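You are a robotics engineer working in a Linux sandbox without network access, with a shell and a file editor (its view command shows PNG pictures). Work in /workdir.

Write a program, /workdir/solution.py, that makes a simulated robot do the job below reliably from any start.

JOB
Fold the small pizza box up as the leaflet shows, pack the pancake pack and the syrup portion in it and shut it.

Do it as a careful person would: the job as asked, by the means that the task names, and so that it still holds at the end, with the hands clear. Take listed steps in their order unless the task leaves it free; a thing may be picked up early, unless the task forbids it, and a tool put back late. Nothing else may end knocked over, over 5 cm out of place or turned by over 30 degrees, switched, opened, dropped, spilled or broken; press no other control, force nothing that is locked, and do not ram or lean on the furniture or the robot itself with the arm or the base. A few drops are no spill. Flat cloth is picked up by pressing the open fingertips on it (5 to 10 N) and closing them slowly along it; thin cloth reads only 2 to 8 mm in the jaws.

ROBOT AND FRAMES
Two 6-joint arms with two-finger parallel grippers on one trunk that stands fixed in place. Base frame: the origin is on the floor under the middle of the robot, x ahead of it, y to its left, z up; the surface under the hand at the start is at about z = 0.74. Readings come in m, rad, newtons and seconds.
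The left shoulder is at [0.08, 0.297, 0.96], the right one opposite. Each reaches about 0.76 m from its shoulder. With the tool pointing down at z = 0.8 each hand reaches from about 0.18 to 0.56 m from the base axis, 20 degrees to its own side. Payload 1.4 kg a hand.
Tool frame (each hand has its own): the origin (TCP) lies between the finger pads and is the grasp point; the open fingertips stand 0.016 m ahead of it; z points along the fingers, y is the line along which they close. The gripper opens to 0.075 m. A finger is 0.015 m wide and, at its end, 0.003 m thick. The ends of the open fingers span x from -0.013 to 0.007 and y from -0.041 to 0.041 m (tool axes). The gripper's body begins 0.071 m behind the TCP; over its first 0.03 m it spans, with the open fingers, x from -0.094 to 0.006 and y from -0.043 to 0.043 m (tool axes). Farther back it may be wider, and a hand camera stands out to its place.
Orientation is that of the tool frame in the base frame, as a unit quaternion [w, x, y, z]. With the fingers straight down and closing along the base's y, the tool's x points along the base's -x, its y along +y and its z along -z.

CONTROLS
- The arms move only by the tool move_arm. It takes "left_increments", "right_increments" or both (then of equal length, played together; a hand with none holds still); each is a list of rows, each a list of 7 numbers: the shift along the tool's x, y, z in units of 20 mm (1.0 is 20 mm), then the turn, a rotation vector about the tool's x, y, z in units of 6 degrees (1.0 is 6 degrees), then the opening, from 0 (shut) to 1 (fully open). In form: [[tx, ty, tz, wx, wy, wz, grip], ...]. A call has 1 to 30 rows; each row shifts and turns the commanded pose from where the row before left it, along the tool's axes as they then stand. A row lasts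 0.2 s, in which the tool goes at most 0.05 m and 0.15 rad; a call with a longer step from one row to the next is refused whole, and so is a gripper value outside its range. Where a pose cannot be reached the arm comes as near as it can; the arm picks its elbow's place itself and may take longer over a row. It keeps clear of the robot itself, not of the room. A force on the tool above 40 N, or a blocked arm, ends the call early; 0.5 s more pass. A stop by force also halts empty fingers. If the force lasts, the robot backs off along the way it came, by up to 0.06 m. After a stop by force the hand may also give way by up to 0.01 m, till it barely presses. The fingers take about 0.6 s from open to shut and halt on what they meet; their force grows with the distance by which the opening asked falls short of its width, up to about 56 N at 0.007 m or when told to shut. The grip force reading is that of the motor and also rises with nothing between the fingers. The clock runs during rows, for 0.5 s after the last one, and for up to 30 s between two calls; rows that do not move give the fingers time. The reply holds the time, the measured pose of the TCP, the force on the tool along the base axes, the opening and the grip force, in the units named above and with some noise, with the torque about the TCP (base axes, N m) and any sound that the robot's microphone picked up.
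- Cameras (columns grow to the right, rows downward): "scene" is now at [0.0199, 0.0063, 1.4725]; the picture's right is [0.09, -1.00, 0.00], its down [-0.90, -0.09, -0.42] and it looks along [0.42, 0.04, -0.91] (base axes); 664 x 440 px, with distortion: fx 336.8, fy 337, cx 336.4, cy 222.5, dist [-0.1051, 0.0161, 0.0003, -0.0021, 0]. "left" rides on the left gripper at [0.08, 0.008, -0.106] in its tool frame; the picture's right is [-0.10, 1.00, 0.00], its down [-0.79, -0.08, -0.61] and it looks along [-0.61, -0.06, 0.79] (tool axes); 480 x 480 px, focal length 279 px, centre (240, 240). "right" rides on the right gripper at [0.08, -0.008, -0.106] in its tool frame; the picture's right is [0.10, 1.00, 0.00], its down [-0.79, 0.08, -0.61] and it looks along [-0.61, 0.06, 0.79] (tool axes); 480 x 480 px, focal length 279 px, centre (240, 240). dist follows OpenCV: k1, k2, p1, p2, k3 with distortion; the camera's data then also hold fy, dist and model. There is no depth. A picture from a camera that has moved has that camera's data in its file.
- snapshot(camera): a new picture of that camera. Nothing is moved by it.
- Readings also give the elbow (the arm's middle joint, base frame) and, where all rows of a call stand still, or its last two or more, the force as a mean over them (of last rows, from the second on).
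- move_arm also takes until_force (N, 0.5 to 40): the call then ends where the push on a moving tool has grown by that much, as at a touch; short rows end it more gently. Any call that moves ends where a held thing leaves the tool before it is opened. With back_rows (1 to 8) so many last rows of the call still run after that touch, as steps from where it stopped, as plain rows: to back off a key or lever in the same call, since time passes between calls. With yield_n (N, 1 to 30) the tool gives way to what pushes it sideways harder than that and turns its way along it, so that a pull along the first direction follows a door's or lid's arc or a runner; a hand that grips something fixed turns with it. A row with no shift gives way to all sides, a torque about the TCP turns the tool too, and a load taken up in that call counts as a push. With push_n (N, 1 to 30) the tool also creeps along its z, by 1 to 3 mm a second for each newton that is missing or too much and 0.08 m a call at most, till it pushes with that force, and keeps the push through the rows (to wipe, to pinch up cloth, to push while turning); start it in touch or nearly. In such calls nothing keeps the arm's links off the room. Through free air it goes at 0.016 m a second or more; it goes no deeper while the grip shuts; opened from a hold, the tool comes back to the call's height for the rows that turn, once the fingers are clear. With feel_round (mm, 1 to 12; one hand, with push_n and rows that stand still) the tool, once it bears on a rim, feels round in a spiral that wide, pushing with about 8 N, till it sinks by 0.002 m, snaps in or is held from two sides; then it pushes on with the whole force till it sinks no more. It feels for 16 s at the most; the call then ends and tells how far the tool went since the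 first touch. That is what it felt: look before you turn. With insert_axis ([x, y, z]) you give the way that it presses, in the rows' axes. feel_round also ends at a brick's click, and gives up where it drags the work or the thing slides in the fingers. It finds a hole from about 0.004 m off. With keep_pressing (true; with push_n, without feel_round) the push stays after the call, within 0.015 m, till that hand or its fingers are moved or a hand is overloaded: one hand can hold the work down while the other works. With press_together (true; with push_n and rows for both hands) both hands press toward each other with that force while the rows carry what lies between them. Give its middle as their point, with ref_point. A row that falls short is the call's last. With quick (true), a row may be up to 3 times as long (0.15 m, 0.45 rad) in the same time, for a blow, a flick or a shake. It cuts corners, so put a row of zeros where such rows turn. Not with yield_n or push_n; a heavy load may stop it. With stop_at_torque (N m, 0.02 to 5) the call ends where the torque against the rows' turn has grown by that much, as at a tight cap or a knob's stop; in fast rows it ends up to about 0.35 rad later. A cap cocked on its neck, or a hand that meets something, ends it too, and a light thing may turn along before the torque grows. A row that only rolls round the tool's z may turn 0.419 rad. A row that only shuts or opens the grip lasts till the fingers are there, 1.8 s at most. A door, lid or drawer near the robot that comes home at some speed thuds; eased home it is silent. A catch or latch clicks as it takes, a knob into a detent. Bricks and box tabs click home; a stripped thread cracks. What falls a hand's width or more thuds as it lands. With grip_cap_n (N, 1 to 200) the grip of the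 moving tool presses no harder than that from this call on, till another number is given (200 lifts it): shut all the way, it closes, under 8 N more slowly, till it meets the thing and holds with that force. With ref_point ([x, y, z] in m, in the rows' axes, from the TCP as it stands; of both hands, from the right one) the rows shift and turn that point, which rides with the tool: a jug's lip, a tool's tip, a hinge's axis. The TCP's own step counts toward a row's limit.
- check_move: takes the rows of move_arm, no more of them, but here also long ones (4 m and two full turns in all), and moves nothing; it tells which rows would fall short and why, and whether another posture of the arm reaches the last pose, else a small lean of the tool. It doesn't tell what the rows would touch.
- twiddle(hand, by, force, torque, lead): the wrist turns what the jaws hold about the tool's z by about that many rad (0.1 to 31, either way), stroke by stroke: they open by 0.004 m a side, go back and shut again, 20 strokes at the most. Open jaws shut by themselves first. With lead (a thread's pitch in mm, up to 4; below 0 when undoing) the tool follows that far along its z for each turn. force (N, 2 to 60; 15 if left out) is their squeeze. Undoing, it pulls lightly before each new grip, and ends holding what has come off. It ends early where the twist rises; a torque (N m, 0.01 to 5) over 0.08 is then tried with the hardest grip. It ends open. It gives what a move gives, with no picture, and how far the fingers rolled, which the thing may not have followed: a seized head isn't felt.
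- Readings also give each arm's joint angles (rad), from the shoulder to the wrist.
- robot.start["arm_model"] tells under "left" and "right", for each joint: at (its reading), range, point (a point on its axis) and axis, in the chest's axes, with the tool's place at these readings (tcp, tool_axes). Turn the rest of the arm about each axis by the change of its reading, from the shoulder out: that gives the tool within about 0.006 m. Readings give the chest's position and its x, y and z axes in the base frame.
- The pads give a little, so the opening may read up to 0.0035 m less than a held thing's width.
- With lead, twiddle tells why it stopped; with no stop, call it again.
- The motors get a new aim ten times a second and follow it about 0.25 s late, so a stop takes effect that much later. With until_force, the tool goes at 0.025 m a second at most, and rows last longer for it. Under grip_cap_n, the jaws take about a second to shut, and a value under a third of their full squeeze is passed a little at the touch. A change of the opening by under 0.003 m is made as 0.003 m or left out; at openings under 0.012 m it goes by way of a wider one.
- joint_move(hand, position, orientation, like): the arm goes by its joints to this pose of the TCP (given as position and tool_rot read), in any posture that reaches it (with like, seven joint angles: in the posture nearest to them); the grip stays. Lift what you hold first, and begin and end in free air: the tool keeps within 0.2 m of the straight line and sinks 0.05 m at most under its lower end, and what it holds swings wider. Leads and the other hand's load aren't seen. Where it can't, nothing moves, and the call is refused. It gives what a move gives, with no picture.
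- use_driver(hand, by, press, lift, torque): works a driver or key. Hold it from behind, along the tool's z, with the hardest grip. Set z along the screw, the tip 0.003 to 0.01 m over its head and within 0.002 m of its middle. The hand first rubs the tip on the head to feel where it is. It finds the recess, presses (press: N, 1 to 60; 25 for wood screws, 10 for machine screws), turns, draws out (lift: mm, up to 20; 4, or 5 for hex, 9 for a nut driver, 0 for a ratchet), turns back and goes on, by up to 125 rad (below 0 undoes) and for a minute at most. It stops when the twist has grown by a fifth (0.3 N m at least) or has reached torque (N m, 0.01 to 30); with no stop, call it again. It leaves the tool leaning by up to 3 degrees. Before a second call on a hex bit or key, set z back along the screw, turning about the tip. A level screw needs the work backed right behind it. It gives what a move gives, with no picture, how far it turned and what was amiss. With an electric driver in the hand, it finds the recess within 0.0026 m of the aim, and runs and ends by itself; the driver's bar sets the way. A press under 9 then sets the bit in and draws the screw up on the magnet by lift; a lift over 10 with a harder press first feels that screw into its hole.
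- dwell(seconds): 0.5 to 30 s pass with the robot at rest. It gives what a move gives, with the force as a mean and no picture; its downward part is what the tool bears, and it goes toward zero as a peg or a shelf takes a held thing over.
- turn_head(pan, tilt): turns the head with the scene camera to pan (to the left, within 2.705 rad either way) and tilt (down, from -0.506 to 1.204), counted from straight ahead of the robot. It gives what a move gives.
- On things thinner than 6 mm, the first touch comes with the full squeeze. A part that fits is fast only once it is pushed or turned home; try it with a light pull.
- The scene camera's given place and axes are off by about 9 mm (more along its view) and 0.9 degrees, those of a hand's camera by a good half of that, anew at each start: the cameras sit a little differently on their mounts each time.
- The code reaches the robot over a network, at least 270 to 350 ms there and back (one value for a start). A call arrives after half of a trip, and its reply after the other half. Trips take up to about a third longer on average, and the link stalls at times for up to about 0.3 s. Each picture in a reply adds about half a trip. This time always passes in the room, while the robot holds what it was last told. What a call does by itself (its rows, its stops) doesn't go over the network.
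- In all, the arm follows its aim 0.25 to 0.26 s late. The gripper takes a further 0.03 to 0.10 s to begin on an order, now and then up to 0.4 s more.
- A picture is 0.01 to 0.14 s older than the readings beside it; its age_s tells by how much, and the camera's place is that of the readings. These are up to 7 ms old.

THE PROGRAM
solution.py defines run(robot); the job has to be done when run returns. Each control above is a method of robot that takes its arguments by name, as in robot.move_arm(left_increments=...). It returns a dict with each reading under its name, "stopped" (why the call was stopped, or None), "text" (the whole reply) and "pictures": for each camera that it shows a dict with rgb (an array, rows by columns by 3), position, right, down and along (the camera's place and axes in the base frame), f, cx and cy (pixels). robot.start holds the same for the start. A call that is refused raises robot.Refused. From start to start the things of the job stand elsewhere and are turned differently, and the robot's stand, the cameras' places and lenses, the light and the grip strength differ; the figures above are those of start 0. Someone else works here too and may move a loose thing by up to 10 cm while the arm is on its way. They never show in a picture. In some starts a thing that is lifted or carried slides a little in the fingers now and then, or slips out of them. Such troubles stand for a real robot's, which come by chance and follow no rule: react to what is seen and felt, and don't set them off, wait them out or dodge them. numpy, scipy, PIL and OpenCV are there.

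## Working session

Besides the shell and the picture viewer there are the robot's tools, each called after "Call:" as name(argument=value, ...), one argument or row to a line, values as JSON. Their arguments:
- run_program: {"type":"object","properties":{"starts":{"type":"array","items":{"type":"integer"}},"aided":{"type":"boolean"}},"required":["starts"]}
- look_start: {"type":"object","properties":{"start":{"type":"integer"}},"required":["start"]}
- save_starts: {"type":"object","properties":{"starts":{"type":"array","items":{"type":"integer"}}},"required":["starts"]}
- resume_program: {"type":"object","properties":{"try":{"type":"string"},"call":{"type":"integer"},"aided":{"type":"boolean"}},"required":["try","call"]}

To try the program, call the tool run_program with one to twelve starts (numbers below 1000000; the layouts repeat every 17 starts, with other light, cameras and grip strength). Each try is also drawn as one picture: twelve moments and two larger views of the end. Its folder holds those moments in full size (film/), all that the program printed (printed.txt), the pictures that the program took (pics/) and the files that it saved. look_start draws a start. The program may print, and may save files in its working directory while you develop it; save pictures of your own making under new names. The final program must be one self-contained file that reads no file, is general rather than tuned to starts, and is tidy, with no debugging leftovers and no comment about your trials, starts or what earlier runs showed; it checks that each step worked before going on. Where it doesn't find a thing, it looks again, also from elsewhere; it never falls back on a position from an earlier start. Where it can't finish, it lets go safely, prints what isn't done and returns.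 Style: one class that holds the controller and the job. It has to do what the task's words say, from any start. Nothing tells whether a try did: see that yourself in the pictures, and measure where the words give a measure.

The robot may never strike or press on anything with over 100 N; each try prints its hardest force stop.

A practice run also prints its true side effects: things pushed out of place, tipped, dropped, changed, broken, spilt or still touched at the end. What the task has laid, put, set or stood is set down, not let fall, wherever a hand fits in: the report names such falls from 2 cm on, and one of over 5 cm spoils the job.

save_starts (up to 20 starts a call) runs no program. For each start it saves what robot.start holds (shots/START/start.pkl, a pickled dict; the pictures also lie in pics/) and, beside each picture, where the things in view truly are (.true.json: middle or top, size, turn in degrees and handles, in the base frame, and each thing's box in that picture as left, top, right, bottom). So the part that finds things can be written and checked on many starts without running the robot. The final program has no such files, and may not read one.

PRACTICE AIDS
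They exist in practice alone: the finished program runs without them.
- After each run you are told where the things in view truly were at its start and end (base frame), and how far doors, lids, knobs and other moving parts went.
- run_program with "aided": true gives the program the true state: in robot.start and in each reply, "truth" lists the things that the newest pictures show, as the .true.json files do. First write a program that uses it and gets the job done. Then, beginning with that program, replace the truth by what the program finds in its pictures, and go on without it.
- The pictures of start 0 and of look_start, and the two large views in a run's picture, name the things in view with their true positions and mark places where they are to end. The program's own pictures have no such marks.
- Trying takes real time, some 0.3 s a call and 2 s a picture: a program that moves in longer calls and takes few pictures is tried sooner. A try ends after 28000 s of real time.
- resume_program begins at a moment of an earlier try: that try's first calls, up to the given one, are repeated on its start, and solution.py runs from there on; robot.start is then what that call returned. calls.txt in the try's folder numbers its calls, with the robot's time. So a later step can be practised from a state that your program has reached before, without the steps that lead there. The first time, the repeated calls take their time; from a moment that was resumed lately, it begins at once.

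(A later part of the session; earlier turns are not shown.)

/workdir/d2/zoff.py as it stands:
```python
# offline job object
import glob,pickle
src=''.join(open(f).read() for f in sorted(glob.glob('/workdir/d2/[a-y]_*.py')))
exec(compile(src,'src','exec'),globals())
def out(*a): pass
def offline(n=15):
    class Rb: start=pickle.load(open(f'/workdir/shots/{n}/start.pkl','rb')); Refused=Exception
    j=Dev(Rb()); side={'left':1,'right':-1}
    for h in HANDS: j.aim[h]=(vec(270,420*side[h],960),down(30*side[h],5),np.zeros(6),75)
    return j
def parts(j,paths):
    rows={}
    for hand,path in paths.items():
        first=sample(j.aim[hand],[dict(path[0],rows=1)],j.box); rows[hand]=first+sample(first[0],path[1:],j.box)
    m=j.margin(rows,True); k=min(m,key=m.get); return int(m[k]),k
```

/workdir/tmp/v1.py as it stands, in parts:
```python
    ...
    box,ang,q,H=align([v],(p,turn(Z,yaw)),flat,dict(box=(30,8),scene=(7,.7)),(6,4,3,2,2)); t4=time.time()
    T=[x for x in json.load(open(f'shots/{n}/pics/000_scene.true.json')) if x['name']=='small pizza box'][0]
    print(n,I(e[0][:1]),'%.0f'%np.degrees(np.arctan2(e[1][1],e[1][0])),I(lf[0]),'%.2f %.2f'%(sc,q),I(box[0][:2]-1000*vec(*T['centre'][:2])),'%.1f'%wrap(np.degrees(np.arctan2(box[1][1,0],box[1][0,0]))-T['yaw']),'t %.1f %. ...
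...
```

View /workdir/tmp/a.png

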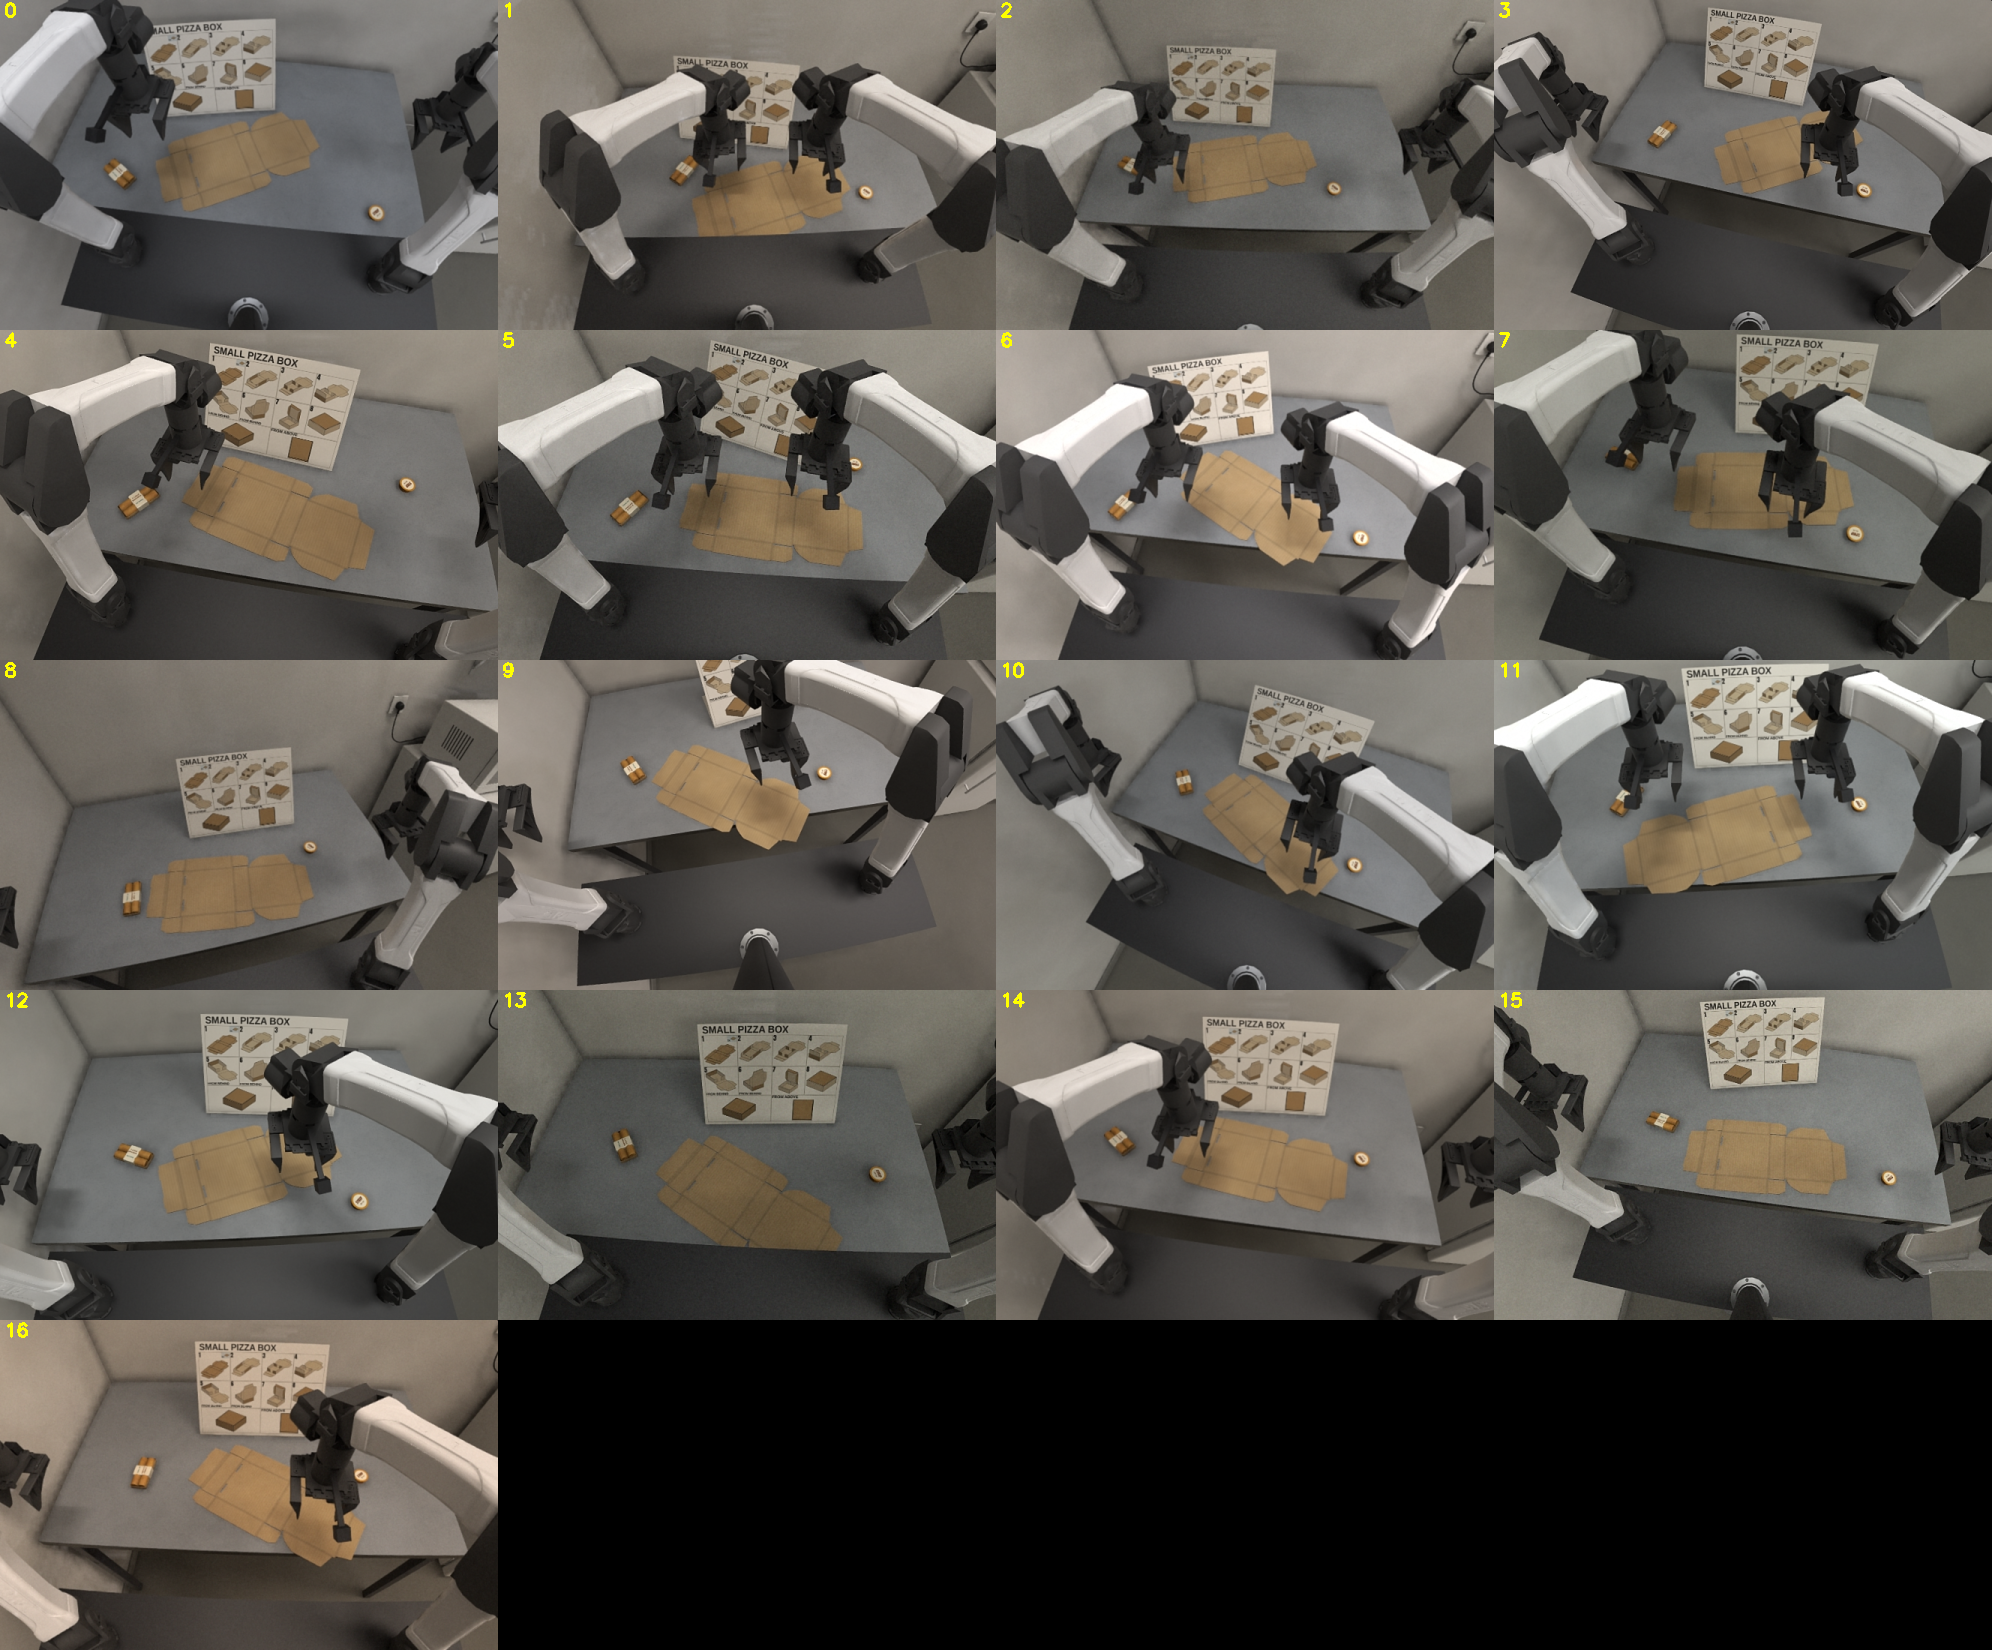

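```bash
cd /workdir; sed -i "s/json.load(open(f'shots\/{n}\/pics\/000_scene.true.json')) if/json.load(open(f'shots\/{n}\/pics\/000_scene.true.json'))['things'] if/" tmp/v1.py; python3 tmp/v1.py
```

```text
0 [178] -1 [603 188 869] 1.12 1.00 [-2 7] -0.7 t 0.1 2.0 1.6 0.04
1 [182] 0 [568 -203 869] 0.88 0.79 [-5 -7] 0.1 t 0.1 1.6 1.5 0.05
2 [258] 1 [756 143 869] 1.02 1.00 [-6 6] 0.3 t 0.1 1.7 1.5 0.05
3 [318] 0 [812 161 869] 0.73 1.00 [-2 -4] -0.3 t 0.1 1.7 1.4 0.05
4 [206] 0 [641 47 869] 1.14 0.97 [4 2] -0.5 t 0.1 1.7 1.4 0.05
5 [186] -1 [681 85 869] 0.99 0.99 [0 9] -0.4 t 0.1 1.8 1.5 0.06
6 [290] 0 [734 203 869] 0.65 0.99 [-9 -4] 0.3 t 0.1 1.6 1.4 0.05
7 [206] -1 [925 -15 869] 0.80 1.00 [-1 -3] -1.4 t 0.1 1.4 1.3 0.05
8 [262] 0 [720 -128 869] 1.13 1.00 [1 12] 0.2 t 0.1 1.4 1.3 0.05
9 [306] 0 [472 97 869] 0.98 0.99 [-6 -30] -0.8 t 0.1 1.6 1.3 0.05
10 [250] 0 [678 103 869] 0.79 0.99 [-13 -4] 0.3 t 0.1 1.6 1.3 0.05
11 [214] 1 [664 -62 869] 1.22 0.97 [3 7] 1.2 t 0.1 1.8 1.3 0.05
12 [198] -1 [651 -90 869] 0.85 0.99 [-12 7] -0.2 t 0.1 1.7 1.3 0.05
13 [186] 0 [626 -30 869] 0.93 0.94 [-10 -6] -0.0 t 0.1 1.7 1.6 0.05
14 [258] -1 [708 30 869] 0.94 1.00 [7 2] -1.0 t 0.1 1.8 1.5 0.06
15 [222] 0 [730 34 869] 1.23 1.00 [8 -7] -0.4 t 0.1 1.8 1.5 0.06
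16 [286] -1 [764 -7 869] 0.85 0.97 [-22 -8] -0.3 t 0.1 1.9 1.3 0.05
```

View /workdir/tmp/a.png

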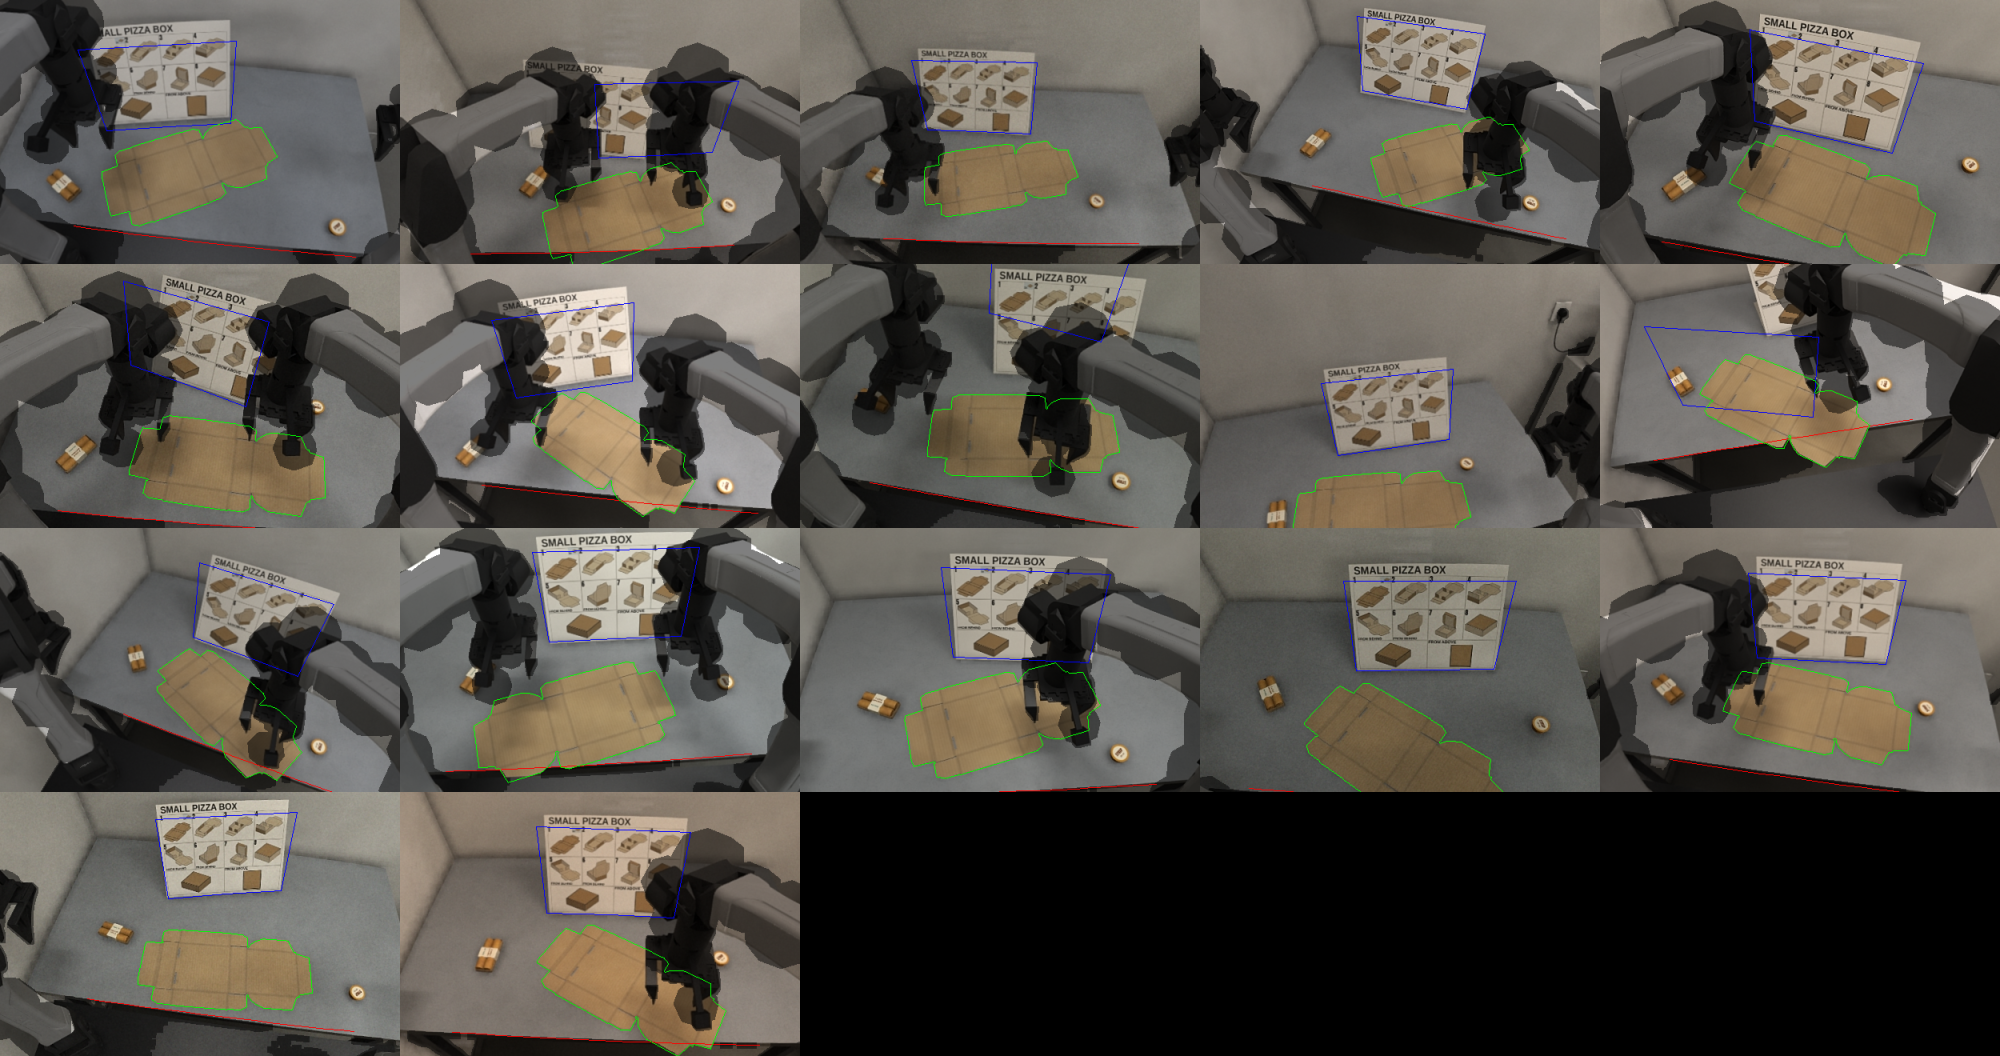

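```bash
cd /workdir/d2; wc -l *.py; cat a_geom.py b_path.py c_card.py
```

```text
  100 a_geom.py
   42 b_path.py
   13 blk.py
   48 c_card.py
  193 c_vision.py
  197 d_ctl.py
  188 f_fold.py
  101 g_lid.py
   11 m.py
   18 ovl.py
   66 y_dev.py
   15 zoff.py
  992 total
"""Folds a small pizza box, packs it and shuts it. Lengths are in mm, angles in degrees unless named rad."""
import itertools

import cv2
import numpy as np
from scipy.spatial import cKDTree
from scipy.spatial.transform import Rotation

X, Y, Z = np.eye(3)
TABLE = 740.0


def vec(*v):
    return np.array(v, float)


def unit(v):
    return v / (np.linalg.norm(v, axis=-1, keepdims=True) + 1e-12)


def expm(rad):
    return Rotation.from_rotvec(rad).as_matrix()


def logm(R):
    return Rotation.from_matrix(R).as_rotvec()


def turn(axis, deg):
    return expm(np.multiply.outer(np.radians(deg), axis))


def wrap(deg):
    return (deg + 180) % 360 - 180


def down(heading, pitch=0, roll=0):
    """Tool axes with the fingers down, leaning by pitch toward heading and by roll to its left."""
    return turn(Z, heading) @ turn(Y, -pitch) @ turn(X, roll) @ np.diag([-1.0, 1, -1])


def apply(R, v):
    return (R @ v[..., None])[..., 0]


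# ---- The arms. Joint angles are counted from: upper arm upright, forearm and tool straight ahead.
FOOT = {"left": vec(60, 300, 960), "right": vec(60, -300, 960)}
SHOULDER, UPPER, FORE, WRIST = vec(20, 0, 0), vec(0, 0, 264), vec(245, 0, 60), vec(74, 0, 0)
HAND = vec(44, 0, 182.3)  # from the wrist to between the fingertips, in tool axes
TIP = vec(0, 0, 16)  # from the TCP to the same place
TOOL_AHEAD = np.array([[0.0, 0, 1], [0, 1, 0], [-1, 0, 0]])
LIMITS = np.radians([[-145, -88, -88, -88, -88, -118], [145, 118, 85, 88, 88, 118]])
STIFFNESS = vec(80, 80, 80, 10, 10, 10) * 1000  # N mm per rad
# Spheres round the arm: link (upper arm, forearm, wrist, hand from the fingertips), centre, radius.
HULL = np.array([
    (0, 0, 0, 60, 45), (0, 0, 0, 160, 42), (0, 0, 0, 264, 50),
    (1, 32, 0, 54, 38), (1, 113, 0, 56, 40), (1, 173, 0, 60, 34), (1, 245, 0, 66, 46),
    (2, 34, 0, 10, 34), (2, 68, 0, 70, 34), (2, 74, 0, 0, 36),
    (3, -46, 0, -150, 35), (3, -48, 0, -112, 32), (3, -90, 30, -104, 18), (3, -90, -30, -104, 18),
    (3, -45, 32, -102, 15), (3, -45, -32, -102, 15), (3, -5, 32, -100, 13), (3, -5, -32, -100, 13),
    (3, 88, 0, -131, 25), (3, 40, 0, -142, 12), (3, -20, 0, -68, 20)], float)


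def forward(hand, q):
    """Places and axes of the four links, and the joints' points and axes, for joint angles q (rad)."""
    about = lambda axis, i: expm(q[..., i, None] * axis)
    trunk = about(Z, 0)
    upper = trunk @ about(Y, 1)
    fore = upper @ about(Y, 2)
    wrist = fore @ about(Y, 3)
    tool = wrist @ about(Z, 4) @ about(X, 5) @ TOOL_AHEAD
    p1 = FOOT[hand] + trunk @ SHOULDER
    p2 = p1 + upper @ UPPER
    p3 = p2 + fore @ FORE
    p4 = p3 + wrist @ WRIST
    links = [(p1, upper), (p2, fore), (p3, wrist), (p4 + tool @ HAND, tool)]
    points = np.stack([FOOT[hand] + 0 * p1, p1, p2, p3, p4, p4], -2)
    axes = np.stack([trunk[..., 2]] + [trunk[..., 1]] * 3 + [wrist[..., 2], tool[..., 2]], -2)
    return links, points, axes


def inverse(hand, p, R):
    """Joint angles (rad) for a fingertip pose, and how many mm the stretched arm has to spare."""
    w = p - R @ HAND - FOOT[hand]
    q1 = np.arctan2(w[..., 1], w[..., 0])
    M = expm(-q1[..., None] * Z) @ R @ TOOL_AHEAD.T
    pitch = np.arctan2(-M[..., 2, 0], M[..., 0, 0])
    r = np.hypot(w[..., 0], w[..., 1]) - SHOULDER[0] - WRIST[0] * np.cos(pitch)
    z = w[..., 2] + WRIST[0] * np.sin(pitch)
    a, b, d = UPPER[2], np.linalg.norm(FORE), np.hypot(r, z)
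    q2 = np.arctan2(r, z) - np.arccos(np.clip((a * a + d * d - b * b) / (2 * a * d), -1, 1))
    q3 = np.arccos(np.clip((d * d - a * a - b * b) / (2 * a * b), -1, 1)) - np.arctan2(FORE[0], FORE[2])
    q5, q6 = np.arcsin(np.clip(M[..., 1, 0], -1, 1)), np.arctan2(-M[..., 1, 2], M[..., 1, 1])
    return np.stack([q1, q2, q3, pitch - q2 - q3, q5, q6], -1), a + b - d


def hull(hand, q):
    links = forward(hand, q)[0]
    return np.stack([links[int(s[0])][0] + links[int(s[0])][1] @ s[1:4] for s in HULL], -2)


def step(p=None, R=None, **more):
    """A waypoint: the point `at` of the tool goes to p (or by `by`), bearing on the work with F and M."""
    return {k: v for k, v in dict(more, p=p, R=R).items() if v is not None}


def sample(start, steps, frame):
    """Rows (fingertip place, axes, wrench, opening) in the room for waypoints given in a frame."""
    origin, axes = frame
    p, R, wrench, width = start
    rows = []
    for s in steps:
        at = np.asarray(s.get("at", (0, 0, 0)), float)
        R1 = axes @ s["R"] if "R" in s else R
        a = p + R @ at
        b = origin + axes @ s["p"] if "p" in s else a + axes @ s.get("by", 0 * X)
        force = axes @ s.get("F", 0 * X)
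        wrench1 = np.r_[force, np.cross(R1 @ at, force) + axes @ s.get("M", 0 * X)]
        width, spin = s.get("width", width), logm(R.T @ R1)
        n = s.get("rows") or int(np.ceil(max(1, np.linalg.norm(b - a) / s.get("speed", 40), np.linalg.norm(spin) / 0.12,
                                             np.linalg.norm(force - wrench[:3]) / 4)))
        share = np.arange(1, n + 1)[:, None] / n
        for u, Q in zip(share, R @ expm(share * spin)):
            rows.append((a + (b - a) * u - Q @ at, Q, wrench + (wrench1 - wrench) * u, width))
        p, R, wrench, width = rows[-1]
    return rows


def hinge(out, angle):
    """Direction along a panel that has risen by angle from pointing `out`, and its upper face's normal."""
    c, s = np.cos(np.radians(angle)), np.sin(np.radians(angle))
    return out * c + Z * s, Z * c - out * s


ROOM = (0 * X, np.eye(3))
HANDS = ("left", "right")
OPEN = 75.0


class Unfinished(Exception):
    pass


# ---- The blank. Its frame has x toward the right side, y toward the lid and z up from the table.
def mirrored(points):
    return [(-x, y) for x, y in reversed(points)]


def symmetric(points):
    return points + mirrored(points)


SIDE = [(81.5, -83.2), (132.5, -83.2), (132.5, 83.2), (81.5, 83.2)]
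BACK_EAR = [(84.5, 83.2), (130.5, 83.2), (130.5, 123), (120, 142), (84.5, 142)]
FRONT_EAR = [(x, -y) for x, y in reversed(BACK_EAR)]
WING = [(77.2, 144), (88, 147.5), (98, 155), (109, 170), (119.5, 192), (119.5, 277), (77.2, 293)]
# For each panel: the one it hangs on, a point of its crease, the way it points when flat, and its outline.
PANELS = {
    "floor": (None, None, None, symmetric([(81.5, -86.5), (81.5, 86.5)])),
    "RS": ("floor", (81.5, 0), X, SIDE), "LS": ("floor", (-81.5, 0), -X, mirrored(SIDE)),
    "RF": ("RS", (0, -83.2), -Y, FRONT_EAR), "LF": ("LS", (0, -83.2), -Y, mirrored(FRONT_EAR)),
    "RB": ("RS", (0, 83.2), Y, BACK_EAR), "LB": ("LS", (0, 83.2), Y, mirrored(BACK_EAR)),
    "FW": ("floor", (0, -86.5), -Y, symmetric([(82.5, -137.5), (82.5, -86.5)])),
    "WT": ("FW", (0, -137.5), -Y, symmetric([(78.5, -144.4), (78.5, -137.5)])),
    "IW": ("WT", (0, -144.4), -Y, symmetric([(27, -193), (28, -196), (60, -196), (61.5, -193), (75.5, -193), (78.5, -144.4)])),
    "BW": ("floor", (0, 86.5), Y, symmetric([(81.5, 86.5), (81.5, 137.6)])),
    "LID": ("BW", (0, 137.6), Y, symmetric([(77.2, 137.6), (77.2, 300.7)])),
    "RW": ("LID", (77.2, 0), X, WING), "LW": ("LID", (-77.2, 0), -X, mirrored(WING)),
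    "FL": ("LID", (0, 300.7), Y, symmetric([(71, 300.7), (60, 343)]))}


def placements(angle, box):
    """Where each panel's flat coordinates go, as a shift and a rotation, for these crease angles."""
    placed = {"floor": box}
    for name, (parent, point, out, _) in PANELS.items():
        if parent:
            (t, R), p, Q = placed[parent], vec(*point, 1.5), turn(np.cross(out, Z), angle[name])
            placed[name] = t + R @ (p - Q @ p), R @ Q
    return placed


def scatter(outline, gap=14):
    """Points all over a convex outline."""
    corners = np.c_[outline, np.full(len(outline), 1.5)]
    rim = np.concatenate([np.linspace(a, b, 2 + int(np.linalg.norm(b - a) / gap))[:-1] for a, b in zip(corners, np.roll(corners, -1, 0))])
    grid = np.mgrid[-140:140:2 * gap, -200:350:2 * gap, 1.5:2].reshape(3, -1).T
    return np.r_[rim, [p for p in grid if cv2.pointPolygonTest(np.float32(outline), p[:2], False) > 0] or rim[:1]]


CARD = {name: scatter(panel[3]) for name, panel in PANELS.items()}
```

```bash
cd /workdir/d2; cat d_ctl.py
```

```text
class PizzaBoxJob:
    def __init__(self, robot):
        self.robot, self.reply = robot, robot.start
        self.slip = {h: np.zeros(6) for h in HANDS}  # true less read joint angles
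        self.stand = {h: ROOM for h in HANDS}  # where each arm truly stands
        self.leaflet = None
        self.box, self.angle, self.loose = ROOM, dict.fromkeys(PANELS, 0.0), {}
        self.command, self.aim = {}, {}
        for hand in HANDS:
            self.adopt(hand)

    # ---- Moving the arms

    def read(self, hand):
        w, *xyz = self.reply[hand + "_tool_rot"]
        R = Rotation.from_quat([*xyz, w]).as_matrix()
        return 1000 * vec(*self.reply[hand + "_position"]) + R @ TIP, R

    def width(self, hand):
        return 1000 * self.reply[hand + "_grip_width"]

    def pose(self, hand):
        """Where the fingertips truly are."""
        p, R = forward(hand, inverse(hand, *self.read(hand))[0] + self.slip[hand])[0][3]
        t, Q = self.stand[hand]
        return t + Q @ p, Q @ R

    def adopt(self, hand):
        width = self.aim[hand][3] if hand in self.aim else min(OPEN, self.width(hand))
        self.command[hand] = self.read(hand)
        self.aim[hand] = (*self.pose(hand), np.zeros(6), width)

    def joints(self, hand, p, R):
        t, Q = self.stand[hand]
        return inverse(hand, (p - t) @ Q, Q.T @ R)

    def margin(self, rows, parts=False):
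        """The least room, in mm, that these rows leave to the limits of the arms and to what stands around."""
        room, balls, radius = {}, {}, HULL[:, 4]
        n = max(map(len, rows.values()))
        for hand in HANDS:
            mine = rows.get(hand, [self.aim[hand]])
            q, spare = self.joints(hand, np.array([r[0] for r in mine]), np.array([r[1] for r in mine]))
            b = hull(hand, q)
            balls[hand] = b[np.minimum(np.arange(n), len(b) - 1)]
            if hand not in rows:
                continue
            q = q - self.slip[hand]
            room[hand, "reach"] = 3 * spare.min()
            room[hand, "joints"] = 150 * np.minimum(q - LIMITS[0], LIMITS[1] - q).min()
            room[hand, "table"] = (b[..., 2] - TABLE - radius)[:, :-1].min()
            room[hand, "plate"] = (np.hypot(np.maximum(b[..., 0] - 156, 0), np.maximum(b[..., 2] - 865, 0)) - radius)[:, 3:].min()
            if self.leaflet:
                origin, axes, size = self.leaflet
                room[hand, "leaflet"] = (np.linalg.norm(np.maximum(np.abs((b - origin) @ axes) - size, 0), axis=-1) - radius).min()
        gaps = np.linalg.norm(balls["left"][:, :, None] - balls["right"][:, None], axis=-1)
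        room["arms"] = (gaps - radius - radius[:, None]).min() - 12
        return room if parts else min(room.values())

    def rehearse(self, paths):
        """The margin of paths in the box's frame, each from its own first waypoint."""
        rows = {}
        for hand, path in paths.items():
            first = sample(self.aim[hand], [dict(path[0], rows=1)], self.box)
            rows[hand] = first + sample(first[0], path[1:], self.box)
        return self.margin(rows)

    def choose(self, make, *options, enough=25):
        """The first of the options whose paths leave enough room, else the one that leaves most."""
        best = None
        for option in itertools.product(*options):
            room = self.rehearse(make(*option))
            if best is None or room > best[0]:
                best = room, option
            if room >= enough:
                break
        self.note("choose", best)
        return best[1]

    def move(self, frame=None, cap=200, tag="", **paths):
        """Follows waypoints; the soft joints are wound up so that they give the forces asked for."""
        return self.play({h: sample(self.aim[h], path, frame or self.box) for h, path in paths.items()}, cap, tag)

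    def play(self, rows, cap=200, tag=""):
        self.audit(rows)
        if self.margin(rows) < -15:
            raise Unfinished("there is no room for the next move")
        n, goals = max(map(len, rows.values())), {}
        for hand, mine in rows.items():
            p, R, wrench, width = map(np.array, zip(*mine + mine[-1:] * (n - len(mine))))
            q = self.joints(hand, p, R)[0]
            (*_, (tip, _)), points, axes = forward(hand, q)
            torque = apply(np.cross(axes, tip[:, None] - points), wrench[:, :3]) + apply(axes, wrench[:, 3:])
            q = np.clip(q - self.slip[hand] + torque / STIFFNESS, *LIMITS)
            goals[hand] = list(zip(*forward(hand, q)[0][3], width))
            self.aim[hand] = mine[-1]
        table = {hand: [] for hand in rows}
        for i in range(n):
            legs = {}
            for hand in rows:
                (p0, R0), (p1, R1, _) = self.command[hand], goals[hand][i]
                legs[hand] = p1 - R1 @ TIP - p0 + R0 @ TIP, logm(R0.T @ R1)
            k = 1 + int(max(max(np.linalg.norm(d) / 48, np.linalg.norm(w) / 0.145) for d, w in legs.values()))
            for hand, (d, w) in legs.items():
                for j in range(k):
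                    shift = (self.command[hand][1] @ expm(w * j / k)).T @ d / k
                    table[hand].append([*map(float, np.r_[shift / 20, np.degrees(w) / k / 6, goals[hand][i][2] / OPEN])])
                self.command[hand] = goals[hand][i][:2]
        for i in range(0, len(table[hand]), 30):
            self.reply = self.robot.move_arm(grip_cap_n=cap, **{h + "_increments": t[i:i + 30] for h, t in table.items()})
            halted = self.reply["stopped"] or any("out of reach" in key for key in self.reply)
            if halted:
                break
        self.show(rows, tag, halted)
        if halted:
            for hand in rows:
                self.adopt(hand)
                self.unsure.add(hand)
        return not halted

    unsure = set()

    def reseat(self, hand):
        """After a stop the command's whereabouts are lost; a move by the joints in free air sets it anew."""
        p, R = self.read(hand)
        p = p + 10 * Z
        *xyz, w = Rotation.from_matrix(R).as_quat()
        self.reply = self.robot.joint_move(hand=hand, position=((p - R @ TIP) / 1000).tolist(), orientation=[w, *xyz],
                                           like=self.reply[hand + "_joint angles"])
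        self.adopt(hand)
        self.command[hand] = p, R
        self.unsure.discard(hand)

    def clearance(self, hand, rows):
        """For each row, how far the hand and the forearm stay from the card, the things and the table."""
        p, R, _, width = map(np.array, zip(*rows))
        points = [t + CARD[name] @ Q.T for name, (t, Q) in placements(self.angle, self.box).items()]
        fingers = [p + apply(R, np.outer(width / 2, side * Y) - back * Z) for side in (1, -1) for back in (8, 30, 52)]
        balls = np.concatenate([hull(hand, self.joints(hand, p, R)[0])[:, 4:], np.stack(fingers, 1)], 1)
        gaps = np.minimum(cKDTree(np.concatenate(points + list(self.loose.values()))).query(balls)[0], balls[..., 2] - TABLE)
        return (gaps - np.r_[HULL[4:, 4], [8, 12, 16] * 2]).min(1)

    def route(self, hand, start, end):
        """Rows through free air: away from the start, across by the joints, and in to the end."""
        t, Q = self.stand[hand]
        rest = forward(hand, np.radians([0, 10, -10, 65, 0, 0]))[0][3]

        def away(row, up, back):
            return (row[0] + up * Z - back * row[1][:, 2], row[1], np.zeros(6), row[3])

        def across(a, b):
            q0, q1 = self.joints(hand, *a[:2])[0], self.joints(hand, *b[:2])[0]
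            n = 2 + int(max(np.abs(q1 - q0).max() / 0.11, np.linalg.norm(b[0] - a[0]) / 38))
            return [(t + Q @ p, Q @ R, np.zeros(6), end[3]) for p, R in zip(*forward(hand, np.linspace(q0, q1, n)[1:])[0][3])]

        def exits(row):
            ways = [sample(row, [step(*away(row, *way)[:2], speed=25)], ROOM)
                    for way in ((0, 0), (30, 0), (0, 40), (70, 0), (40, 50), (120, 0), (0, 100), (80, 80), (180, 0))]
            floor, room = min(self.clearance(hand, [row])[0], 25) - 6, min(self.margin({hand: [row]}), 10) - 6
            return [way for way in ways if self.clearance(hand, way).min() >= floor and self.margin({hand: way}) >= room] or ways[:1]

        options = []
        for leave, enter in itertools.product(exits(start), exits(end)):
            for via in ([], [(*rest, np.zeros(6), end[3])]):
                stops = [leave[-1]] + via + [enter[-1]]
                middle = sum((across(a, b) for a, b in zip(stops, stops[1:])), [])
                options.append((leave + middle + enter[-2::-1] + [end], middle))
        best = None
        for rows, middle in sorted(options, key=lambda option: len(option[0])):
            room = min(self.clearance(hand, middle).min() - 15, self.margin({hand: middle}))
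            if best is None or room > best[0]:
                best = room, rows
            if room >= 10:
                break
        self.note("route", round(best[0]), len(best[1])) if best[0] < 10 else 0
        return best[1]

    def travel(self, frame=None, **goals):
        for hand, goal in goals.items():
            for attempt in range(2):
                if hand in self.unsure:
                    self.move(ROOM, **{hand: [step(by=Z * max(10, TABLE + 80 - self.aim[hand][0][2]))]})
                    self.reseat(hand)
                end = sample(self.aim[hand], [dict(goal, rows=1)], frame or self.box)[0]
                if self.play({hand: self.route(hand, self.aim[hand], end)}, tag="travel"):
                    break
            else:
                raise Unfinished("the way is blocked")

    def perform(self, paths, height=0, **how):
        self.travel(**{hand: path[0] for hand, path in paths.items()})
        return self.move(**{hand: path[1:] for hand, path in paths.items()}, **how)

    def park(self, *hands, height=0):
        side = {"left": 1, "right": -1}
        self.travel(ROOM, **{h: step(vec(270, 420 * side[h], 960), down(30 * side[h], 5)) for h in hands})
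```

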